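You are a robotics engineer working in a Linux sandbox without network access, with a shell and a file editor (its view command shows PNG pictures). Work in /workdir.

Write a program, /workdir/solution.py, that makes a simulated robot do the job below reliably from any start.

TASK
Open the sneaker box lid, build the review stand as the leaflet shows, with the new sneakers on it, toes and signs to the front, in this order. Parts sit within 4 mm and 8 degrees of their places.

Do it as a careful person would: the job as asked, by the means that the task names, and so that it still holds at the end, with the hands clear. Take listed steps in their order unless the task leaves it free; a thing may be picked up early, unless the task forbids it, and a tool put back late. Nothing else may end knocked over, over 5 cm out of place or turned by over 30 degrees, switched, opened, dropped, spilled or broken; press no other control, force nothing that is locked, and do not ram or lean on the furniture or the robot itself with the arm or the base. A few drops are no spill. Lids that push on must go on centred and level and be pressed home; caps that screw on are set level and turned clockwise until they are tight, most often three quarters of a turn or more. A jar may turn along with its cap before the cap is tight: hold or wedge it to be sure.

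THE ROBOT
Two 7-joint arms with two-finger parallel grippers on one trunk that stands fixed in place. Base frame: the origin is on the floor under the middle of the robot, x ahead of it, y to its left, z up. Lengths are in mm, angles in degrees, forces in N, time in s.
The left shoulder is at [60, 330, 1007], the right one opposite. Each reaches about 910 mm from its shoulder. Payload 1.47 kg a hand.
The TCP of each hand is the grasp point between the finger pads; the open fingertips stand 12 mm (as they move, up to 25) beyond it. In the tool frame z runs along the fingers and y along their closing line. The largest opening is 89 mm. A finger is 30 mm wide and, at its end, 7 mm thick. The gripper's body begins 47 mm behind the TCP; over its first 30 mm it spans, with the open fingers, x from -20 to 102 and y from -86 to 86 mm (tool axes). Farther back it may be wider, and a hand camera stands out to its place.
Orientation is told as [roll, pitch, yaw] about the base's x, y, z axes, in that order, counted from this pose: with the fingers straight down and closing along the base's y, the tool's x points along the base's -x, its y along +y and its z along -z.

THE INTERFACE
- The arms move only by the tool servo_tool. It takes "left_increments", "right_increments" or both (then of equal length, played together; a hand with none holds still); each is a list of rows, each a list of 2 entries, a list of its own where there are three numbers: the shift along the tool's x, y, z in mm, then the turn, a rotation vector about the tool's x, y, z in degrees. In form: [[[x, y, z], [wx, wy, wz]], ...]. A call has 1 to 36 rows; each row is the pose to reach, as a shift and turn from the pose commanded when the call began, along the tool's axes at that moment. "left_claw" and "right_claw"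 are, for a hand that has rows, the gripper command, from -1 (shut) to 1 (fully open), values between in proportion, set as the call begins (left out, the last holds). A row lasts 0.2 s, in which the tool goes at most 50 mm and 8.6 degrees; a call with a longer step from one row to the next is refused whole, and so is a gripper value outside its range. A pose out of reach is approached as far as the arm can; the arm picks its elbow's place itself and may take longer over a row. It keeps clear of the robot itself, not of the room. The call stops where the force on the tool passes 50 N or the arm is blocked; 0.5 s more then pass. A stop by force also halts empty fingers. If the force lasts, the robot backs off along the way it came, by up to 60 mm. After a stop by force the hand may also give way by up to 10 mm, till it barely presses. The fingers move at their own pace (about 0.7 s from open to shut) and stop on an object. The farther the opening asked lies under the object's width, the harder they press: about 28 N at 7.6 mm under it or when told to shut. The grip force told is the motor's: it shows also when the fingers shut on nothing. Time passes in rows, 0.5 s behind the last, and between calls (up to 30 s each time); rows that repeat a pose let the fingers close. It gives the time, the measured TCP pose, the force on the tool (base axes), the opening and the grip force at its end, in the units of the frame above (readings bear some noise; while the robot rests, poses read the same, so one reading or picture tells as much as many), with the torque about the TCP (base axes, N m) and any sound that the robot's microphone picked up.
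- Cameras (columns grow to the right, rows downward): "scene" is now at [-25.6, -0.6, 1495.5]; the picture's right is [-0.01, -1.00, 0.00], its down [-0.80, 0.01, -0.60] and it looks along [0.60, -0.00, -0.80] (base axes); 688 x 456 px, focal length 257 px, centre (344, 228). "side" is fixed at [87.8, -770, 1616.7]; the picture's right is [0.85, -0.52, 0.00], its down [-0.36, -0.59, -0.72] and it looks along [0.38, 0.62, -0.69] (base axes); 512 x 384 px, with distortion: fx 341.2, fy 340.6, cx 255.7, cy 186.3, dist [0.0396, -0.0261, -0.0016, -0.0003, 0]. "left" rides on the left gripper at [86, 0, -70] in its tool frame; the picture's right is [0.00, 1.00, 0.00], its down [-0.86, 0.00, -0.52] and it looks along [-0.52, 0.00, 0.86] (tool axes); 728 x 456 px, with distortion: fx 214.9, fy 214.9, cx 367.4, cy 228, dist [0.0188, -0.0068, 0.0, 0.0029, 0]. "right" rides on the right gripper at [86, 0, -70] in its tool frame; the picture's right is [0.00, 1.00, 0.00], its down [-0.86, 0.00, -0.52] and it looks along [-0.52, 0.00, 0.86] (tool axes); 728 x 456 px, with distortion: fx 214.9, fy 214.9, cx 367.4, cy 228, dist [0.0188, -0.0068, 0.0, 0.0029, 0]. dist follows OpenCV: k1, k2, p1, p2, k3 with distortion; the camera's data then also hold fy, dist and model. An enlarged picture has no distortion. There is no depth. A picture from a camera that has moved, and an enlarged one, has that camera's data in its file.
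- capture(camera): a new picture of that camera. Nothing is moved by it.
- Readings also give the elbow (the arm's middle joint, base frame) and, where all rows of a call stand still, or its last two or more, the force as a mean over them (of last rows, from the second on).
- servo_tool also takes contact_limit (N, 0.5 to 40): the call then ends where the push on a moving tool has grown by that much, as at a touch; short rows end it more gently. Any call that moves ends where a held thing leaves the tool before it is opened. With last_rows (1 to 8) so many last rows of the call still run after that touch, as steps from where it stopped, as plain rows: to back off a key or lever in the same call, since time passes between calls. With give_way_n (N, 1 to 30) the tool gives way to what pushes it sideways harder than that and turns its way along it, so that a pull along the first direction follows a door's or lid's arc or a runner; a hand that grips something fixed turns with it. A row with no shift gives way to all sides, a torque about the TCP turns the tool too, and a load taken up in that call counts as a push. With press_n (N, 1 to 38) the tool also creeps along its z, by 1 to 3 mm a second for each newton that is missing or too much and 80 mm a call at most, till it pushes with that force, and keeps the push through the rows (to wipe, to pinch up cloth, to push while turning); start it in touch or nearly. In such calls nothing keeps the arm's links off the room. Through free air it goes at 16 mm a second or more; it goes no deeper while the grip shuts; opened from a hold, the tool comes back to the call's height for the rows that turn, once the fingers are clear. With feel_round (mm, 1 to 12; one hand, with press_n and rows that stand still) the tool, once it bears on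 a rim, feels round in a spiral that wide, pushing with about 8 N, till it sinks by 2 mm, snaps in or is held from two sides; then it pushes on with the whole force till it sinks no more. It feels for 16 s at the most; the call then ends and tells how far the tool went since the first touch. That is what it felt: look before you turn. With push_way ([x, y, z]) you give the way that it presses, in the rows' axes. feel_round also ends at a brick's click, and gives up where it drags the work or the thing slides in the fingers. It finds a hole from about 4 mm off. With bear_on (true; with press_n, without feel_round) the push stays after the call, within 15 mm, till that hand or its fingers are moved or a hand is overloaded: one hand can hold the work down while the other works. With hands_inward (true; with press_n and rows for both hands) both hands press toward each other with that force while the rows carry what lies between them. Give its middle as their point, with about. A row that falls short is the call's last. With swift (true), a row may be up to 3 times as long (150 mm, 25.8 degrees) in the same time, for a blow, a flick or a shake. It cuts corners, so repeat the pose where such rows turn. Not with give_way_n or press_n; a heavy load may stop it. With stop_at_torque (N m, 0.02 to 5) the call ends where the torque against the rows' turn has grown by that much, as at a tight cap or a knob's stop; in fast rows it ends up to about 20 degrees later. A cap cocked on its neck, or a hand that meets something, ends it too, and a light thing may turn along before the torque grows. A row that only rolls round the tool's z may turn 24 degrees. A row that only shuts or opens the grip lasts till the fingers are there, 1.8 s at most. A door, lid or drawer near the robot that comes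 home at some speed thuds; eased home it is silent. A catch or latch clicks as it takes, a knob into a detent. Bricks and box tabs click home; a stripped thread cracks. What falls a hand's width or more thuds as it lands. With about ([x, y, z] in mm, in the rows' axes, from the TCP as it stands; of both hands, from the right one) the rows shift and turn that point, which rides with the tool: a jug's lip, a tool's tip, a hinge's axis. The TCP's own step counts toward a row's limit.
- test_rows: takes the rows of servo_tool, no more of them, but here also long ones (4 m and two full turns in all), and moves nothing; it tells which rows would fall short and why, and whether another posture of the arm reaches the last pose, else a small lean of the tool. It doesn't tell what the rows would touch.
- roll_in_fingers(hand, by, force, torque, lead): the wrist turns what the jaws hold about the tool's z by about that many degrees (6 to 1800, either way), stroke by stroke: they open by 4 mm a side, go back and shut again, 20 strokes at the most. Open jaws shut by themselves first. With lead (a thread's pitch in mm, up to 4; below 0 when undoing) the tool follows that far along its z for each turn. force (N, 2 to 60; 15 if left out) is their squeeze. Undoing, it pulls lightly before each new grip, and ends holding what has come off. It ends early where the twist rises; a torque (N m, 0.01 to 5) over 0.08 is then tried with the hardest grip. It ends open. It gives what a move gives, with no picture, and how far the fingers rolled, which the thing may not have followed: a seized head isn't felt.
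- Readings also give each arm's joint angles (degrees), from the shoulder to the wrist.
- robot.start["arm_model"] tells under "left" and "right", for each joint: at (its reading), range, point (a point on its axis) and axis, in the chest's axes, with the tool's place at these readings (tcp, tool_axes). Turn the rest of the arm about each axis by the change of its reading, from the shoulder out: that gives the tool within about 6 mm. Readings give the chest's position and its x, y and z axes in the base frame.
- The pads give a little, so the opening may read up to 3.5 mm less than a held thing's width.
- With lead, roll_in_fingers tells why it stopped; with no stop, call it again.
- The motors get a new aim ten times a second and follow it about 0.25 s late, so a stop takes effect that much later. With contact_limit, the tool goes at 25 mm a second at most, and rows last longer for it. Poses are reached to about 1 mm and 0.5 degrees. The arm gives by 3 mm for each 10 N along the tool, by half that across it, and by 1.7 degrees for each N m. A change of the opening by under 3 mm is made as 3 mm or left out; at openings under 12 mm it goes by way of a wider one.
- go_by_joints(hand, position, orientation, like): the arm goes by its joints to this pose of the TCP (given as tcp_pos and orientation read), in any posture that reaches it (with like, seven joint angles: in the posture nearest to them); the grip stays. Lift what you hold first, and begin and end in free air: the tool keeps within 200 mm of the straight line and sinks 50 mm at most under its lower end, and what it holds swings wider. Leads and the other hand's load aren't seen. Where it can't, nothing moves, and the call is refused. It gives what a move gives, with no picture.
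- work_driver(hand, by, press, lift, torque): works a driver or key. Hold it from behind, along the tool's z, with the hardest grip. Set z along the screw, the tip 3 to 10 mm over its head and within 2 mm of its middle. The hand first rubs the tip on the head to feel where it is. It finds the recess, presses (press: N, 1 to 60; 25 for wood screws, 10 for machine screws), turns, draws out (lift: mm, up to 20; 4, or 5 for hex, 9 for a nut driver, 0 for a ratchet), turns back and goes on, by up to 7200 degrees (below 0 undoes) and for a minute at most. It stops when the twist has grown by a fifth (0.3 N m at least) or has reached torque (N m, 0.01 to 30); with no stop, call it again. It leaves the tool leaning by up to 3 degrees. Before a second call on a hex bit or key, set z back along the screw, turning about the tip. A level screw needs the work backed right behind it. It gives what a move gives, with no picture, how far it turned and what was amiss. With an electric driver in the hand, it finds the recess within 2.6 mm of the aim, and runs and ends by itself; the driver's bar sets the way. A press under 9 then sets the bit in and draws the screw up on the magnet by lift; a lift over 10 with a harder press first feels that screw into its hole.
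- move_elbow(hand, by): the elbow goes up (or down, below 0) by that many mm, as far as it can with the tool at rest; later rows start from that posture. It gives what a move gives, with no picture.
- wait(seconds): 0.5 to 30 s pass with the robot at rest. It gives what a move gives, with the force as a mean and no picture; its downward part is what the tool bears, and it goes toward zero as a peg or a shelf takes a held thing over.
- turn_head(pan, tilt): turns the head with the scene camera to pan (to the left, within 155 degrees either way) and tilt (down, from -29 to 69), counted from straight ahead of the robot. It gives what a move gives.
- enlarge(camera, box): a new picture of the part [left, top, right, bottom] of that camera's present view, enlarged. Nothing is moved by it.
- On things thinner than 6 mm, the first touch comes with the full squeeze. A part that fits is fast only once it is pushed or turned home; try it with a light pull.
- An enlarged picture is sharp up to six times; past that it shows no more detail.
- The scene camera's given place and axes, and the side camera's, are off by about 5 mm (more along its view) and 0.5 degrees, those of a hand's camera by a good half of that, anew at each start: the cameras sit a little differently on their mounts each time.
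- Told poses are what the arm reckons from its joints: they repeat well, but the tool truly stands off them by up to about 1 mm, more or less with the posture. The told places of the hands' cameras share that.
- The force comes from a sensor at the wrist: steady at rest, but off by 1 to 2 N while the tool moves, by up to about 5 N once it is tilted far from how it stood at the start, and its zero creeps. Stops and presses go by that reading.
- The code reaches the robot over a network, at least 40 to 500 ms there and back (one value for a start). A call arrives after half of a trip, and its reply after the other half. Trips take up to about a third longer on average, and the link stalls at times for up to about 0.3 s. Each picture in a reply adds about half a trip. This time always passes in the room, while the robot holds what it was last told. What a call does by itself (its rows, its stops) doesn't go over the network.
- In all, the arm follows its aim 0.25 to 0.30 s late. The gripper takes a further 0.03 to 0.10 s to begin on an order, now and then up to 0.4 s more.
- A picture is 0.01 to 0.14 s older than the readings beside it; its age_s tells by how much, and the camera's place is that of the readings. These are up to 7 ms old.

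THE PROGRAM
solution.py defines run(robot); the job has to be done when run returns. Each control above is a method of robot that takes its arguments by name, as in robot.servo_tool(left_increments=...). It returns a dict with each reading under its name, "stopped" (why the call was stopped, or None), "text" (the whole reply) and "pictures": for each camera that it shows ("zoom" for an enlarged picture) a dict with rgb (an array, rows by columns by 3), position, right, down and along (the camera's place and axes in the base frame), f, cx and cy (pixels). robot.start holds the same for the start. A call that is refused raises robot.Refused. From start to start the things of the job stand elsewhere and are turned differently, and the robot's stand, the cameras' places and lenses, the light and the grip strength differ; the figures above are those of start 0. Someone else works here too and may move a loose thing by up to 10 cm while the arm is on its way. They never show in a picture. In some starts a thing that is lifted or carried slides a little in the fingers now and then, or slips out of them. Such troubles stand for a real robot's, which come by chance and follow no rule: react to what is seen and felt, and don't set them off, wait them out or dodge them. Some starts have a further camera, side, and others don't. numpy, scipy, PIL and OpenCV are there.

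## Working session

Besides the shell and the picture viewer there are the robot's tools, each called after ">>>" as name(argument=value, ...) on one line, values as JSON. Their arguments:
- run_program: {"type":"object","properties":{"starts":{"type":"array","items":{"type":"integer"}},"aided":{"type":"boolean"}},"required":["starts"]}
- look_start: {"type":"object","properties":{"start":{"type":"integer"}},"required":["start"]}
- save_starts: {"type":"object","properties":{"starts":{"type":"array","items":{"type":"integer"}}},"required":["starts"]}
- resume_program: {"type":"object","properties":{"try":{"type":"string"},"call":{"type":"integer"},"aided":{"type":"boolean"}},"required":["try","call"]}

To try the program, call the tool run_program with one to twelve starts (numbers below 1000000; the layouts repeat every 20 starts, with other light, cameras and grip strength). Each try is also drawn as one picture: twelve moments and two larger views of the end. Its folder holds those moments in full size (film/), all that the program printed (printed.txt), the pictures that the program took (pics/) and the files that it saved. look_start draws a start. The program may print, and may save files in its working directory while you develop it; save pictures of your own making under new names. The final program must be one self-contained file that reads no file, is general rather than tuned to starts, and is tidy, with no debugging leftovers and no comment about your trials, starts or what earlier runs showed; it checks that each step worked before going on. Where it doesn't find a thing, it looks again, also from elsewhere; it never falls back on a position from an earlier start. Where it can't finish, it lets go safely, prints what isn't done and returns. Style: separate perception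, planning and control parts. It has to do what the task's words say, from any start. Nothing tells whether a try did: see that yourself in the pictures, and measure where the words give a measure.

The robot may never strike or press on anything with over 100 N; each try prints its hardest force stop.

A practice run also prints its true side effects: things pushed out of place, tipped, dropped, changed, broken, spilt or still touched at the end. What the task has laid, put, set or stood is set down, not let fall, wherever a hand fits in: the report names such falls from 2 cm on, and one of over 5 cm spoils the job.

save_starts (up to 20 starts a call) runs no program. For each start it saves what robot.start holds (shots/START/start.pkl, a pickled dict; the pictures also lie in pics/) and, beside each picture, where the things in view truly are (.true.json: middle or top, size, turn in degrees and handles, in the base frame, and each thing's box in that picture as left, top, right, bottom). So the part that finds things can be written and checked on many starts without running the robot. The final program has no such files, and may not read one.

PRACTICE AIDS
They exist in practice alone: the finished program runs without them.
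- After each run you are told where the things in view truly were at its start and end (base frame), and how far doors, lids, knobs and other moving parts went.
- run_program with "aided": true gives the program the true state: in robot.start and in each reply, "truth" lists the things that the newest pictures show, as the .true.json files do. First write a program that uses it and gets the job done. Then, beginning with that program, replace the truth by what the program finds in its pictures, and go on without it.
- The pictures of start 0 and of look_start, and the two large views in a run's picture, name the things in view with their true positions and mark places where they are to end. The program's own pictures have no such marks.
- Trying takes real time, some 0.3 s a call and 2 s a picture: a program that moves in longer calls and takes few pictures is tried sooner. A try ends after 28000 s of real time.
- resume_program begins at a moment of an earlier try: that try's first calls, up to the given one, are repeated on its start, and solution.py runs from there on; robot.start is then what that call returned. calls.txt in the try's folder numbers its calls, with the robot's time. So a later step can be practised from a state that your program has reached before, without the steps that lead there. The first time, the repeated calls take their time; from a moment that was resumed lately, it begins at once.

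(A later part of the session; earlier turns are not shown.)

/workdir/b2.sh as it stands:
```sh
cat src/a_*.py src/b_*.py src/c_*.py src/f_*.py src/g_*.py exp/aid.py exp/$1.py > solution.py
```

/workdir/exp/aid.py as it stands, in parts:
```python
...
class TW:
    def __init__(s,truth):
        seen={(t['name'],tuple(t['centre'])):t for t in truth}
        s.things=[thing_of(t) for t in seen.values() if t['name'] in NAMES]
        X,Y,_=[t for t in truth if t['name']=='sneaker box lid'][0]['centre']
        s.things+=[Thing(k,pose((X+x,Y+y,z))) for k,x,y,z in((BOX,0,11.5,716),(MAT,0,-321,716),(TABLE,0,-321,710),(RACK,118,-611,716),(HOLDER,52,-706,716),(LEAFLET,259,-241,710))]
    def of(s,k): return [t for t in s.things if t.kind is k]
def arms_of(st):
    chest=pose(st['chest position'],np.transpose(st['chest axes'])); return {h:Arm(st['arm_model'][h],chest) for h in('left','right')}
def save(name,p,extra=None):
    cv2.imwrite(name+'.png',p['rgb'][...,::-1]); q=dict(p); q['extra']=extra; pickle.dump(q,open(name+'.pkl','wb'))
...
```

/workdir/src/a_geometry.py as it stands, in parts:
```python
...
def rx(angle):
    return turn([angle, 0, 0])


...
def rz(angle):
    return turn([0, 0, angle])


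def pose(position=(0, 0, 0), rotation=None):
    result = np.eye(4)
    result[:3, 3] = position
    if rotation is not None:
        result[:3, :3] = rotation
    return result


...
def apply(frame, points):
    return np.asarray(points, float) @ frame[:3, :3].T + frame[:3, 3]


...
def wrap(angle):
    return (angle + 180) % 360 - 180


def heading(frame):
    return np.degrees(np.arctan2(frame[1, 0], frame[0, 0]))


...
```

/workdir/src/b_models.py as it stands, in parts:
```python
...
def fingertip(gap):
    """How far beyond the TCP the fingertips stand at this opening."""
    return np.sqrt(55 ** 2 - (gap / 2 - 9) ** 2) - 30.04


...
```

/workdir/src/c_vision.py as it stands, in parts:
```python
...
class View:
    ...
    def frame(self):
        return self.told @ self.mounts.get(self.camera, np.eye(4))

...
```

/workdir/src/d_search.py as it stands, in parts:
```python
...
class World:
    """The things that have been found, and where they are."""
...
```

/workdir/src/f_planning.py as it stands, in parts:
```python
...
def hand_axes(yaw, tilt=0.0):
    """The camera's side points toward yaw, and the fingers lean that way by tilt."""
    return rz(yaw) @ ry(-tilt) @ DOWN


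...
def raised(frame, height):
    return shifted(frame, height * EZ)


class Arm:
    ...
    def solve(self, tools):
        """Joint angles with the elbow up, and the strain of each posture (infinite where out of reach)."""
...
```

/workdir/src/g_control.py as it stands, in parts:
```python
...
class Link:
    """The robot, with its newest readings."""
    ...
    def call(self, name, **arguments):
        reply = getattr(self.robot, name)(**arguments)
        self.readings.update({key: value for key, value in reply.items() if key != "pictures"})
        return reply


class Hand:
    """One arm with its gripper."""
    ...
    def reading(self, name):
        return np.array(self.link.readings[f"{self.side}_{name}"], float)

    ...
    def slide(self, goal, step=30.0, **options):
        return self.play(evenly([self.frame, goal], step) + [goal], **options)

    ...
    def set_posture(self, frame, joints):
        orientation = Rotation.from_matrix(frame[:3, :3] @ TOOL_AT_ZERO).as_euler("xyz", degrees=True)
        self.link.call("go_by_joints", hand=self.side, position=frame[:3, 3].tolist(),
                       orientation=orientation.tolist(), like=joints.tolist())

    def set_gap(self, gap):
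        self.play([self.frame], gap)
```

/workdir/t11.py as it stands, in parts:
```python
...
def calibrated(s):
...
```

```bash
cd /workdir
cat > exp/e9.py <<'E'
def run(robot):
    link=Link(robot); H=Hand(link,'left'); A=arms_of(robot.start)['left']
    def tr(n,name):
        r=link.call('enlarge',camera='left',box=[60,0,668,380]); save(n,r['pictures']['zoom'],(H.frame,H.gap,r['truth']))
        return [(q['centre'],q['yaw'],q['tilt']) for q in r['truth'] if q['name']==name][0]
    T=pose((540,287,1000),hand_axes(0)); H.set_posture(T,A.solve([T])[0][0])
    for n,S,s,cases in (('right trail sneaker',pose((495,287,719)),-1,((66,38,0,5,-5),(66,38,0,5,5),(74,42,15,7,0),(82,46,30,10,0))),('left trail sneaker',pose((495,185,719)),1,((72,48,12,6,0),(84,50,40,10,0),(80,52,28,9,0)))):
      for i,(xx,z,tilt,yaw,roll) in enumerate(cases):
        R=rz(-s*yaw)@rx(s*roll)@hand_axes(0,tilt); G=S@pose((xx,s*(24.7-.15*(xx-68)),z+14),R)@pose((0,0,14-fingertip(8)))
        H.slide(raised(G,70),gap=26); H.slide(raised(G,48)); f0=H.reading('wrist_force'); st=H.slide(G,4,contact_limit=4); o=f'{xx,z,tilt,yaw,roll} down {bool(st)} {(H.frame[:3,3]-G[:3,3])[2]:.1f}'
        H.set_gap(0); g=H.frame; o+=f' gap {H.gap}'
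        H.slide(raised(g,25),5); link.call('wait',seconds=3); q=tr(f'l{s}_{i}',n)
        print(o,H.gap,'moved',np.array(q[0])-apply(S,[0,0,44+25]),round(wrap(q[1]-180-heading(S))),'tilt',q[2])
        H.slide(raised(g,-2),4,contact_limit=4); H.set_gap(26); H.slide(raised(G,70),10); q=tr(f'd{s}_{i}',n)
        S=pose((*q[0][:2],719),rz(q[1]-180))
E
sed -i 's/((BOX,0,11.5,716),(MAT,0,-321,716),(TABLE,0,-321,710),(RACK,118,-611,716),(HOLDER,52,-706,716),(LEAFLET,259,-241,710))/((BOX,0,11.5,716),(MAT,0,-321,716),(TABLE,0,-321,716),(RACK,0,-321,716),(LEAFLET,259,-241,710))/' exp/aid.py; sh b2.sh e9
```

```text
(no output)
```

>>> resume_program(try="012_start2", call=42, aided=true)

```text
start 2: the program ran to its end; ended at 227 s after 78 calls; force stops 0; side effects: none; picture: runs/019_start2/film.png
truly, at the start (base frame, mm): sneaker box lid middle [495.0, 221.0, 831.0], turned to -0.0 degrees (shut 0.0, open 165.0); stand base middle [495.0, -60.0, 728.0], turned -90.0 degrees; short stand post middle [615.0, -231.0, 741.0], turned 180.0 degrees; short stand post middle [517.0, -549.0, 741.0], turned -25.0 degrees; heel rest middle [481.0, -285.0, 735.0], turned -90.0 degrees; toe rest middle [390.0, -290.0, 732.0], turned -90.0 degrees; long stand post middle [613.0, -340.0, 761.0], turned -90.0 degrees; long stand post middle [613.0, -390.0, 761.0], turned -90.0 degrees; heel rest middle [692.0, -410.0, 729.0], turned -76.0 degrees; toe rest middle [419.0, -512.0, 732.0], turned -31.0 degrees; sign mast middle [613.0, -490.0, 811.0], turned -90.0 degrees; title sign middle [551.0, -325.0, 749.0], turned -90.0 degrees; score plate middle [547.0, -485.0, 738.0], turned -90.0 degrees
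truly, at the end (base frame, mm): sneaker box lid middle [496.0, 461.0, 872.0], turned to 165.0 degrees (shut 0.0, open 165.0); stand base middle [495.0, -60.0, 728.0], turned -90.0 degrees; short stand post middle [615.0, -231.0, 741.0], turned 179.0 degrees; short stand post middle [517.0, -549.0, 741.0], turned -26.0 degrees; heel rest middle [481.0, -285.0, 735.0], turned -90.0 degrees; toe rest middle [390.0, -290.0, 732.0], turned -90.0 degrees; right trail sneaker middle [500.0, 286.0, 763.0], turned 172.0 degrees; long stand post middle [613.0, -340.0, 761.0], turned -90.0 degrees; long stand post middle [613.0, -390.0, 761.0], turned -90.0 degrees; heel rest middle [692.0, -410.0, 729.0], turned -76.0 degrees; toe rest middle [419.0, -512.0, 732.0], turned -31.0 degrees; left trail sneaker middle [500.0, 192.0, 763.0], turned -178.0 degrees; sign mast middle [613.0, -490.0, 811.0], turned -90.0 degrees; title sign middle [551.0, -325.0, 749.0], turned -90.0 degrees; score plate middle [547.0, -485.0, 738.0], turned -90.0 degrees; sneaker box middle [495.0, 236.0, 775.0], turned -90.0 degrees
truly, parts that move: sneaker box lid turns from 0 (shut) to 165 (open) degrees: -0 at the start, -0 to 165 on the way, 165 at the end
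(66, 38, 0, 5, -5) down False -0.3 gap 7.1 7.1 moved [0. 0. 6.] 0 tilt 11
(66, 38, 0, 5, 5) down False 0.1 gap 7.1 7.1 moved [ 0. -1.  1.] 0 tilt 1
(74, 42, 15, 7, 0) down False -1.0 gap 7.7 7.7 moved [-1. -2.  4.] 2 tilt 6
(82, 46, 30, 10, 0) down False 0.8 gap 7.7 7.7 moved [-2. -6.  4.] 4 tilt 6
(72, 48, 12, 6, 0) down False -0.1 gap 8.8 7.7 moved [0. 2. 3.] -1 tilt 6
(84, 50, 40, 10, 0) down False 0.7 gap 8.3 7.7 moved [-1.  4.  3.] -3 tilt 7
(80, 52, 28, 9, 0) down False 0.4 gap 8.8 7.7 moved [-1.  5.  0.] -3 tilt 7
```

```bash
cd /workdir; ls; ls src exp; wc -l src/*; cat src/a_geometry.py
```

```text
b.sh
b2.sh
dev.py
exp
meas.py
mont.py
pics
runs
shots
show_truth.py
solution.py
src
start0
t1.py
t10.py
t10b.py
t11.py
t12.py
t13.py
t14.py
t15.py
t16.py
t17.py
t2.py
t3.py
t4.py
t5.py
t6.py
t7.py
t8.py
t9.py
exp:
aid.py
e1.py
e10.py
e11.py
e12.py
e2.py
e3.py
e4.py
e5.py
e6.py
e7.py
e8.py
e9.py
lib.py

src:
a_geometry.py
b_models.py
c_vision.py
d_search.py
f_planning.py
g_control.py
  219 src/a_geometry.py
  181 src/b_models.py
  175 src/c_vision.py
  187 src/d_search.py
  220 src/f_planning.py
   77 src/g_control.py
 1059 total
"""Open a sneaker box, build the review stand of the leaflet and put the sneakers on it.

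Parts of this file: geometry, models of the things, perception, planning, control, the job.
Lengths are in mm and angles in degrees; a pose is a 4 x 4 matrix in the robot's base frame.
"""
import functools
import itertools

import cv2
import numpy as np
from scipy.spatial import ConvexHull
from scipy.spatial.transform import Rotation

# ======================================================================================
# Geometry
# ======================================================================================

EX, EY, EZ = np.eye(3)


def turn(vector):
    """Rotation matrix of a rotation vector."""
    return cv2.Rodrigues(np.radians(np.asarray(vector, float)))[0]


def turn_vector(matrix):
    return Rotation.from_matrix(matrix[:3, :3]).as_rotvec(degrees=True)


def rx(angle):
    return turn([angle, 0, 0])


def ry(angle):
    return turn([0, angle, 0])


def rz(angle):
    return turn([0, 0, angle])


def pose(position=(0, 0, 0), rotation=None):
    result = np.eye(4)
    result[:3, 3] = position
    if rotation is not None:
        result[:3, :3] = rotation
    return result


def inverse(frame):
    return pose(-frame[:3, :3].T @ frame[:3, 3], frame[:3, :3].T)


def apply(frame, points):
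    return np.asarray(points, float) @ frame[:3, :3].T + frame[:3, 3]


def shifted(frame, shift):
    return pose(frame[:3, 3] + shift, frame[:3, :3])


def turned(frame, rotation, about):
    """The pose after a rotation, given in base axes, about a point."""
    return pose(about + rotation @ (frame[:3, 3] - about), rotation @ frame[:3, :3])


def apart(first, second):
    """Distance and angle between two poses."""
    cosine = (np.sum(first[:3, :3] * second[:3, :3]) - 1) / 2
    return np.linalg.norm(first[:3, 3] - second[:3, 3]), np.degrees(np.arccos(np.clip(cosine, -1, 1)))


def between(first, second, share):
    twist = turn_vector(first[:3, :3].T @ second[:3, :3])
    return pose(first[:3, 3] + share * (second[:3, 3] - first[:3, 3]), first[:3, :3] @ turn(share * twist))


def wrap(angle):
    return (angle + 180) % 360 - 180


def heading(frame):
    return np.degrees(np.arctan2(frame[1, 0], frame[0, 0]))


def lean(frame):
    return np.degrees(np.arccos(np.clip(frame[2, 2], -1, 1)))


def unit(vectors):
    vectors = np.asarray(vectors, float)
    return vectors / np.maximum(np.linalg.norm(vectors, axis=-1, keepdims=True), 1e-9)


def grid(*axes):
    return np.stack(np.meshgrid(*axes, indexing="ij"), -1).reshape(-1, len(axes)).astype(float)


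def along(corners, step):
    """Points and directions at even steps along a line of straight pieces."""
    corners = np.asarray(corners, float)
    points, ways = [], []
    for start, end in zip(corners, corners[1:]):
        count = max(1, round(np.linalg.norm(end - start) / step))
        points.append(start + np.outer((np.arange(count) + 0.5) / count, end - start))
        ways.append(np.tile(unit(end - start), (count, 1)))
    return np.vstack(points), np.vstack(ways)


class Solid:
    """A convex body, given by its corners."""

    def __init__(self, corners):
        self.corners = np.asarray(corners, float)
        planes = ConvexHull(self.corners).equations
        planes = planes[np.unique(planes.round(4) + 0.0, axis=0, return_index=True)[1]]
        self.normals, self.offsets = planes[:, :3], planes[:, 3]

    def distance(self, points):
        """Below zero inside; outside never more than the true distance."""
        return (points @ self.normals.T + self.offsets).max(-1)

    def blocks(self, eye, points, margin):
        """Which points the body, grown by the margin, hides from the eye."""
        start = self.normals @ eye + self.offsets - margin
        slope = (points - eye) @ self.normals.T
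        slope[np.abs(slope) < 1e-9] = 1e-9
        crossing = -start / slope
        enters = np.where(slope < 0, crossing, 0).max(1)
        leaves = np.where(slope > 0, crossing, 1).min(1)
        return np.maximum(enters, 0) < np.minimum(leaves, 1)

    def edges(self):
        on_face = np.abs(self.corners @ self.normals.T + self.offsets) < 1e-3
        pairs = itertools.combinations(range(len(self.corners)), 2)
        return [self.corners[[i, j]] for i, j in pairs if (on_face[i] & on_face[j]).sum() >= 2]

    def surface(self, step):
        """Points on the corners, edges and faces, about a step apart."""
        lattice = grid(*(np.arange(low, high + step, step) for low, high in
                         zip(self.corners.min(0), self.corners.max(0))))
        depths = lattice @ self.normals.T + self.offsets
        lattice -= depths.max(1, keepdims=True) * self.normals[depths.argmax(1)]
        on_faces = lattice[(np.abs(depths.max(1)) <= step / 2) & (self.distance(lattice) < 0.01)]
        return np.vstack([self.corners, on_faces] + [along(ends, step)[0] for ends in self.edges()])


def block(xs, ys, zs):
    return Solid(grid(xs, ys, zs))


def stack(*layers):
    """A solid through centred rectangles, each given as half x, half y and height."""
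    return Solid(np.vstack([grid((-x, x), (-y, y), (z,)) for x, y, z in layers]))


def rectangle(x, y, half_x, half_y, z):
    return [(x + i * half_x, y + j * half_y, z) for i, j in ((1, 1), (-1, 1), (-1, -1), (1, -1), (1, 1))]


def rounded(half_x, half_y, radius, z):
    line = [(i * (half_x - radius) + radius * np.cos(a), j * (half_y - radius) + radius * np.sin(a), z)
            for k, (i, j) in enumerate(((1, 1), (-1, 1), (-1, -1), (1, -1)))
            for a in np.radians(90 * k + np.array([0, 30, 60, 90]))]
    return line + line[:1]


def mirrored(half):
    """A line, or a set of corners, continued on the other side of y = 0."""
    return [(x, -y, z) for x, y, z in half[::-1]] + list(half[half[0][1] == 0:])


class Shape:
    """Solids, and the lines that a picture shows of them, as points with directions.

    Lines still count as seen when they lie as deep in the solids as sunk tells.
    """

    def __init__(self, solids, step=3.0, lines=None, sunk=0.25):
        self.solids, self.sunk = solids, sunk
        self.corners = np.vstack([solid.corners for solid in solids])
        self.low, self.high = self.corners.min(0), self.corners.max(0)
        self.middle = (self.low + self.high) / 2
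        self.radius = np.linalg.norm(self.corners - self.middle, axis=1).max()
        samples = self.own_edges(step) if lines is None else [along(line, step) for line in lines]
        self.points, self.ways = (np.vstack([np.zeros((0, 3))] + [sample[k] for sample in samples]) for k in (0, 1))

    def own_edges(self, step):
        """The solids' edges, without seams that lie inside the shape or flat on it."""
        ring = np.radians(np.arange(7.5, 360, 15))
        samples = []
        for ends in (ends for solid in self.solids for ends in solid.edges()):
            if np.linalg.norm(ends[1] - ends[0]) < 4:
                continue
            points, ways = along(ends, step)
            across = np.linalg.svd(ways[:1])[2][1:]
            probes = points[:, None] + 0.3 * np.c_[np.cos(ring), np.sin(ring)] @ across
            inside = (self.distance(probes) < 0).sum(1)
            keep = (np.abs(inside - 12) > 1) & (inside < 22)
            samples.append((points[keep], ways[keep]))
        return samples

    def distance(self, points):
        return np.min([solid.distance(points) for solid in self.solids], axis=0)

    def blocks(self, eye, points, margin):
        return np.any([solid.blocks(eye, points, margin) for solid in self.solids], axis=0)

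    def seen_from(self, eye, points=None):
        return ~self.blocks(eye, self.points if points is None else points, -self.sunk)


def joined(members):
    """One shape out of several, each given with its pose."""
    whole = Shape([Solid(apply(frame, solid.corners)) for shape, frame in members for solid in shape.solids],
                  lines=[], sunk=max(shape.sunk for shape, _ in members))
    whole.points = np.vstack([apply(frame, shape.points) for shape, frame in members])
    whole.ways = np.vstack([shape.ways @ frame[:3, :3].T for shape, frame in members])
    return whole
```

```bash
cd /workdir; cat src/b_models.py
```

```text
# ======================================================================================
# Models: the hand, the fixtures and the parts
# ======================================================================================

FULL_GAP = 88.8


def fingertip(gap):
    """How far beyond the TCP the fingertips stand at this opening."""
    return np.sqrt(55 ** 2 - (gap / 2 - 9) ** 2) - 30.04


@functools.cache
def hand_shape(gap):
    """The gripper with its camera and wrist, in the tool's frame; the fingers come first."""
    inner, tip = gap / 2, fingertip(gap)
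    swing = np.radians(40.15) - np.arcsin((inner - 9) / 55)
    knuckle = (35 + 51 * np.cos(swing) - 20 * np.sin(swing), -91 + 51 * np.sin(swing) + 20 * np.cos(swing))
    finger = [(inner, tip), (inner + 7, tip), (inner + 13, tip - 9), (inner + 15, tip - 47), (inner, tip - 42)]
    links = [(inner + 2, tip - 45), (inner + 15, tip - 42), (inner + 32, tip - 58), knuckle, (40, -98), (10, -78)]
    solids = [Solid([(x, side * y, z) for y, z in outline for x in (-half, half)])
              for outline, half in ((finger, 15.5), (links, 9)) for side in (1, -1)]
    bracket = np.vstack([grid((30, 44), (-7, 7), (-128, -116)), grid((80, 95), (-7, 7), (-95, -85))])
    solids += [stack((21, 35, -45), (22, 49, -55), (36, 50, -134), (40, 40, -160)),
               block((-54, -30), (-16, 16), (-117, -77)), block((73, 108), (-13, 13), (-97, -60)),
               Solid(bracket), Solid(rounded(45, 45, 44, -150) + rounded(45, 45, 44, -290))]
    return Shape(solids, lines=[])


@functools.cache
def hand_points(gap):
    solids = hand_shape(gap).solids
    return np.vstack([solid.surface(step) for solid, step in zip(solids, [7, 7] + [12] * 6 + [18])])


class Grip:
    """A way to hold a part: a point between the pads, the closing line, the width there, how far
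    behind the fingertips the point may lie, and how much this grip is disliked."""

    def __init__(self, point, axis, width, depths, dislike=0.0):
        self.point, self.axis = np.array(point, float), np.array(axis, float)
        self.width, self.depths, self.dislike = width, depths, dislike


class Kind:
    """A sort of thing. Twins are poses that are the same to the job; likes have the same outline
    but show the ink, a patch of print, elsewhere."""

    def __init__(self, name, shape, colours=(), twins=(), grips=(), likes=(), ink=None):
        self.name, self.shape, self.colours, self.grips, self.ink = name, shape, colours, grips, ink
        self.twins, self.likes = [np.eye(4), *twins], [np.eye(4), *likes]

    def skin(self):
        return np.vstack([solid.surface(max(8, self.shape.radius / 12)) for solid in self.shape.solids])

    def steady(self):
        """The ways that it lies safely on a level top, as poses over the origin."""
        filling = grid(*(np.linspace(low, high, 42)[1::2] for low, high in zip(self.shape.low, self.shape.high)))
        centre = filling[self.shape.distance(filling) < 0].mean(0)
        hull, ups = Solid(self.shape.corners), []
        for normal in hull.normals[np.argsort(hull.normals[:, 2])]:
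            sideways = np.linalg.svd(normal[None])[2][1:]
            pulls = normal + 0.12 * np.vstack([sideways, -sideways])
            falls = -(hull.normals @ centre + hull.offsets) / np.maximum(pulls @ hull.normals.T, 1e-9)
            known = any((twin[:3, :3] @ up) @ normal < -0.99 for twin in self.twins for up in ups)
            if np.all(hull.normals[falls.argmin(1)] @ normal > 0.999) and not known:
                ups.append(-normal)
        return [self.lying(up) for up in ups]

    def rests(self):
        """The poses in which it may be found, upright first."""
        return [np.eye(4)] + [rest for rest in self.steady if lean(rest) > 1]

    def lying(self, up):
        if up[2] > 0.999:
            return np.eye(4)
        rotation = Rotation.align_vectors([EZ], [up])[0].as_matrix()
        return pose((*-(rotation @ self.shape.middle)[:2], -(self.shape.corners @ up).min()), rotation)


class Thing:
    def __init__(self, kind, frame):
        self.kind, self.frame = kind, frame

    @property
    def middle(self):
        return apply(self.frame, self.kind.shape.middle)

    @property
    def corners(self):
        return apply(self.frame, self.kind.shape.corners)


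def bar(name, length, colour, heights):
    ends = stack((6.5, 6.5, 0), (8, 8, 1.5), (8, 8, length - 1.5), (6.5, 6.5, length))
    quarters = [pose(rotation=rz(angle)) for angle in (0, 90, 180, 270)]
    twins = quarters[1:] + [quarter @ pose((0, 0, length), rx(180)) for quarter in quarters]
    grips = [Grip((0, 0, z), axis, 16, (7, 13, 20), dislike) for axis in (EX, EY)
             for height, dislike in heights for z in {height, length - height}]
    return Kind(name, Shape([ends], 2.5 if length < 100 else 4), [colour], twins, grips)


def lips(front, back, outer):
    """The two raised sides of a rest."""
    return [Solid([(x, side * y, z) for xs, ys, z in (((front, back), (outer - 4, outer), 25),
                                                       ((front + 3, back - 3), (outer - 1.6, outer), 33))
                   for x in xs for y in ys]) for side in (1, -1)]


SOCKET = block((-14, 14), (-14, 14), (0, 18))
HALF_TURN = pose(rotation=rz(180))

SHORT_POST = bar("short post", 50, "metal", [(45, 2), (41, 0), (36, 0)])
LONG_POST = bar("long post", 90, "metal", [(76, 0), (62, 0)])
MAST = bar("mast", 190, "black", [(170, 3), (150, 0), (120, 0)])
PLATE = Kind("score plate", Shape([block((-2.4, 2.4), (-34.8, 34.8), (0, 44))], 2.5),
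             ["white"], likes=[HALF_TURN, pose((0, 0, 44), rx(180)), pose((0, 0, 44), ry(180))],
             ink=grid([-2.6], range(-18, 19), range(25, 37, 2)),
             grips=[Grip((0, y, 38), EX, 5, (8, 12), abs(y)) for y in (0, -7, 7)] + [Grip((0, 0, 36), EY, 70, (6, 11), 15)])
TOE_REST = Kind("toe rest", Shape([SOCKET, block((-21, 21), (-52, 52), (18, 25))] + lips(-21, 21, 52)),
                ["white"], [HALF_TURN], [Grip((0, 0, 21.5), EX, 42, (7, 12))])
HEEL_REST = Kind("heel rest", Shape([SOCKET, block((-24, 23.5), (-40, 40), (18, 25)),
                                     block((23, 28), (-36, 36), (18, 25)), block((27, 30.5), (-36, 36), (21.6, 39))]
                                    + lips(-24, 23.5, 40)),
                 ["red"],
                 grips=[Grip((0, 0, 25), EY, 80, (8, 14)), Grip((3.25, 0, 23), EX, 54.5, (8, 13), 5)])
SIGN = Kind("title sign", Shape([block((-14, 14), (-14, 14), (0, 17)), block((-4, 4), (-60, 60), (17, 67))]),
            ["yellow"], likes=[HALF_TURN], ink=grid([-4.1], range(-48, 49, 2), range(40, 57, 2)),
            grips=[Grip((0, 0, 52), EX, 8, (10, 18))])

SHOE_SOLIDS = [[(-124, 8, 6), (-124, 8, 28), (-100, 30, 0), (-100, 30, 30), (-95, 12, 50), (-48, 43, 0), (-48, 42, 28),
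                (-55, 23, 57), (-55, 6, 66), (26, 23, 66), (26, 6, 81), (26, 35, 0), (26, 35, 28)],
               [(26, 35, 0), (26, 35, 28), (26, 24, 65), (85, 32, 0), (85, 32, 28), (80, 28, 70), (112, 21, 0),
                (112, 21, 28), (124, 6, 0), (124, 6, 28), (113, 8, 84)],
               [(26, 19, 66), (42, 19, 66), (33, 17, 87), (42, 15, 90)]]
SHOE_LINES = [[(-54.7, 0, 63.5), (-54.7, 11.6, 62), (-54.7, 22.3, 56.3), (-30, 22.3, 58), (0, 22.3, 61.6), (23, 22.5, 65.2)],
              [(113.1, 0, 83.6), (111.5, 9.6, 81.1), (105.2, 17.8, 76.8), (94.4, 24.1, 71.6), (81.2, 27.7, 68),
               (66.4, 28.2, 67.8), (54, 26.6, 68)],
              [(105, 0, 79.9), (103.1, 6.2, 77.5), (97.1, 11.8, 73.5), (88.4, 16.3, 69.8), (77.8, 18.5, 67), (64.5, 18.8, 67),
               (54, 17, 68.5)],
              [(40.6, 0, 90.5), (41, 11.9, 88.8)]]
SHOE = Kind("sneaker", Shape([Solid(mirrored(half)) for half in SHOE_SOLIDS], 3, [mirrored(half) for half in SHOE_LINES], 7),
            ["purple", "yellow"])

BASE_TOP, HOLE_DEPTH, SOCKET_DEPTH = 24, 18, 15
HOLES = {"short": [(98, 62), (-34, 62)], "long": [(98, -62), (-34, -62)], "mast": [(108, 0)]}
SLOT = (-108, 0)


def base_lines():
    """The outline, and both rims of each opening's chamfer."""
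    openings = [(*SLOT, 2.7, 35.2)] + [(*hole, 8.2, 8.2) for holes in HOLES.values() for hole in holes]
    return [rounded(130, 120, 12, BASE_TOP)] + [rectangle(x, y, half_x + wider, half_y + wider, BASE_TOP - 1.5 + wider)
                                                for x, y, half_x, half_y in openings for wider in (0, 1.5)]


BASE = Kind("base", Shape([Solid(rounded(130, 120, 12, 0) + rounded(130, 120, 12, BASE_TOP))], 4, base_lines(), 2),
            ["walnut"])
MAT = Kind("work board", Shape([block((-150, 150), (-450, 450), (-6, 0))], 8, [rectangle(0, 0, 150, 450, 0)]))
RACK = Kind("rack", Shape([block((100, 136), (-415, -165), (0, 18)), block((40, 64), (-427, -343), (0, 12))], 4,
                          [rectangle(118, -290, 18, 125, 18), rectangle(52, -385, 12, 42, 12)]
                          + [rectangle(118, y, 9.4, 9.4, 18) for y in range(-390, -189, 50)]))
BOARD = Kind("work board", joined([(MAT.shape, np.eye(4)), (RACK.shape, np.eye(4))]), ["grey"])
TABLE = Kind("table", Shape([block((-185, 700), (-640, 650), (-46, -6))], lines=[]))
CLUTTER = Kind("what stands behind", Shape([block((355, 700), (-640, 650), (-6, 200))], lines=[]))
LEAFLET = Kind("leaflet", Shape([Solid(mirrored([(-98, 211, 0), (-98, 211, 3), (52, 211, 262), (98, 211, 0)]))], 8,
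                                [mirrored([(-98, 0, 3), (-98, 211, 3), (52, 211, 262), (52, 0, 262)])]), ["white"])
BOX = Kind("box", Shape([block((-141.5, 141.5), (-110.5, 110.5), (84, 120)), block((-138, 138), (-105.5, 110.5), (0, 85))], 6),
           ["purple"])
OPEN_BOX = Kind("open box", Shape([block((-138, 138), (-105.5, 110.5), (0, 3))]
                                  + [block((-138, 138), (y, y + 2.5), (0, 119)) for y in (-105.5, 108)]
                                  + [block((x, x + 2.5), (-105.5, 110.5), (0, 119)) for x in (-138, 135.5)], 5,
                                  [rectangle(0, 2.5, 138 - thinner, 108 - thinner, 119) for thinner in (0, 2.5)]))
HINGE, LID_OPEN = np.array([0, 110.5, 120]), 165
LID = Kind("lid", Shape([block((-141.5, 141.5), (-221, 0), (-36, 0))], 6,
                        [[(141.5, -10, -36), (141.5, -221, -36), (-141.5, -221, -36), (-141.5, -10, -36)]]))
```

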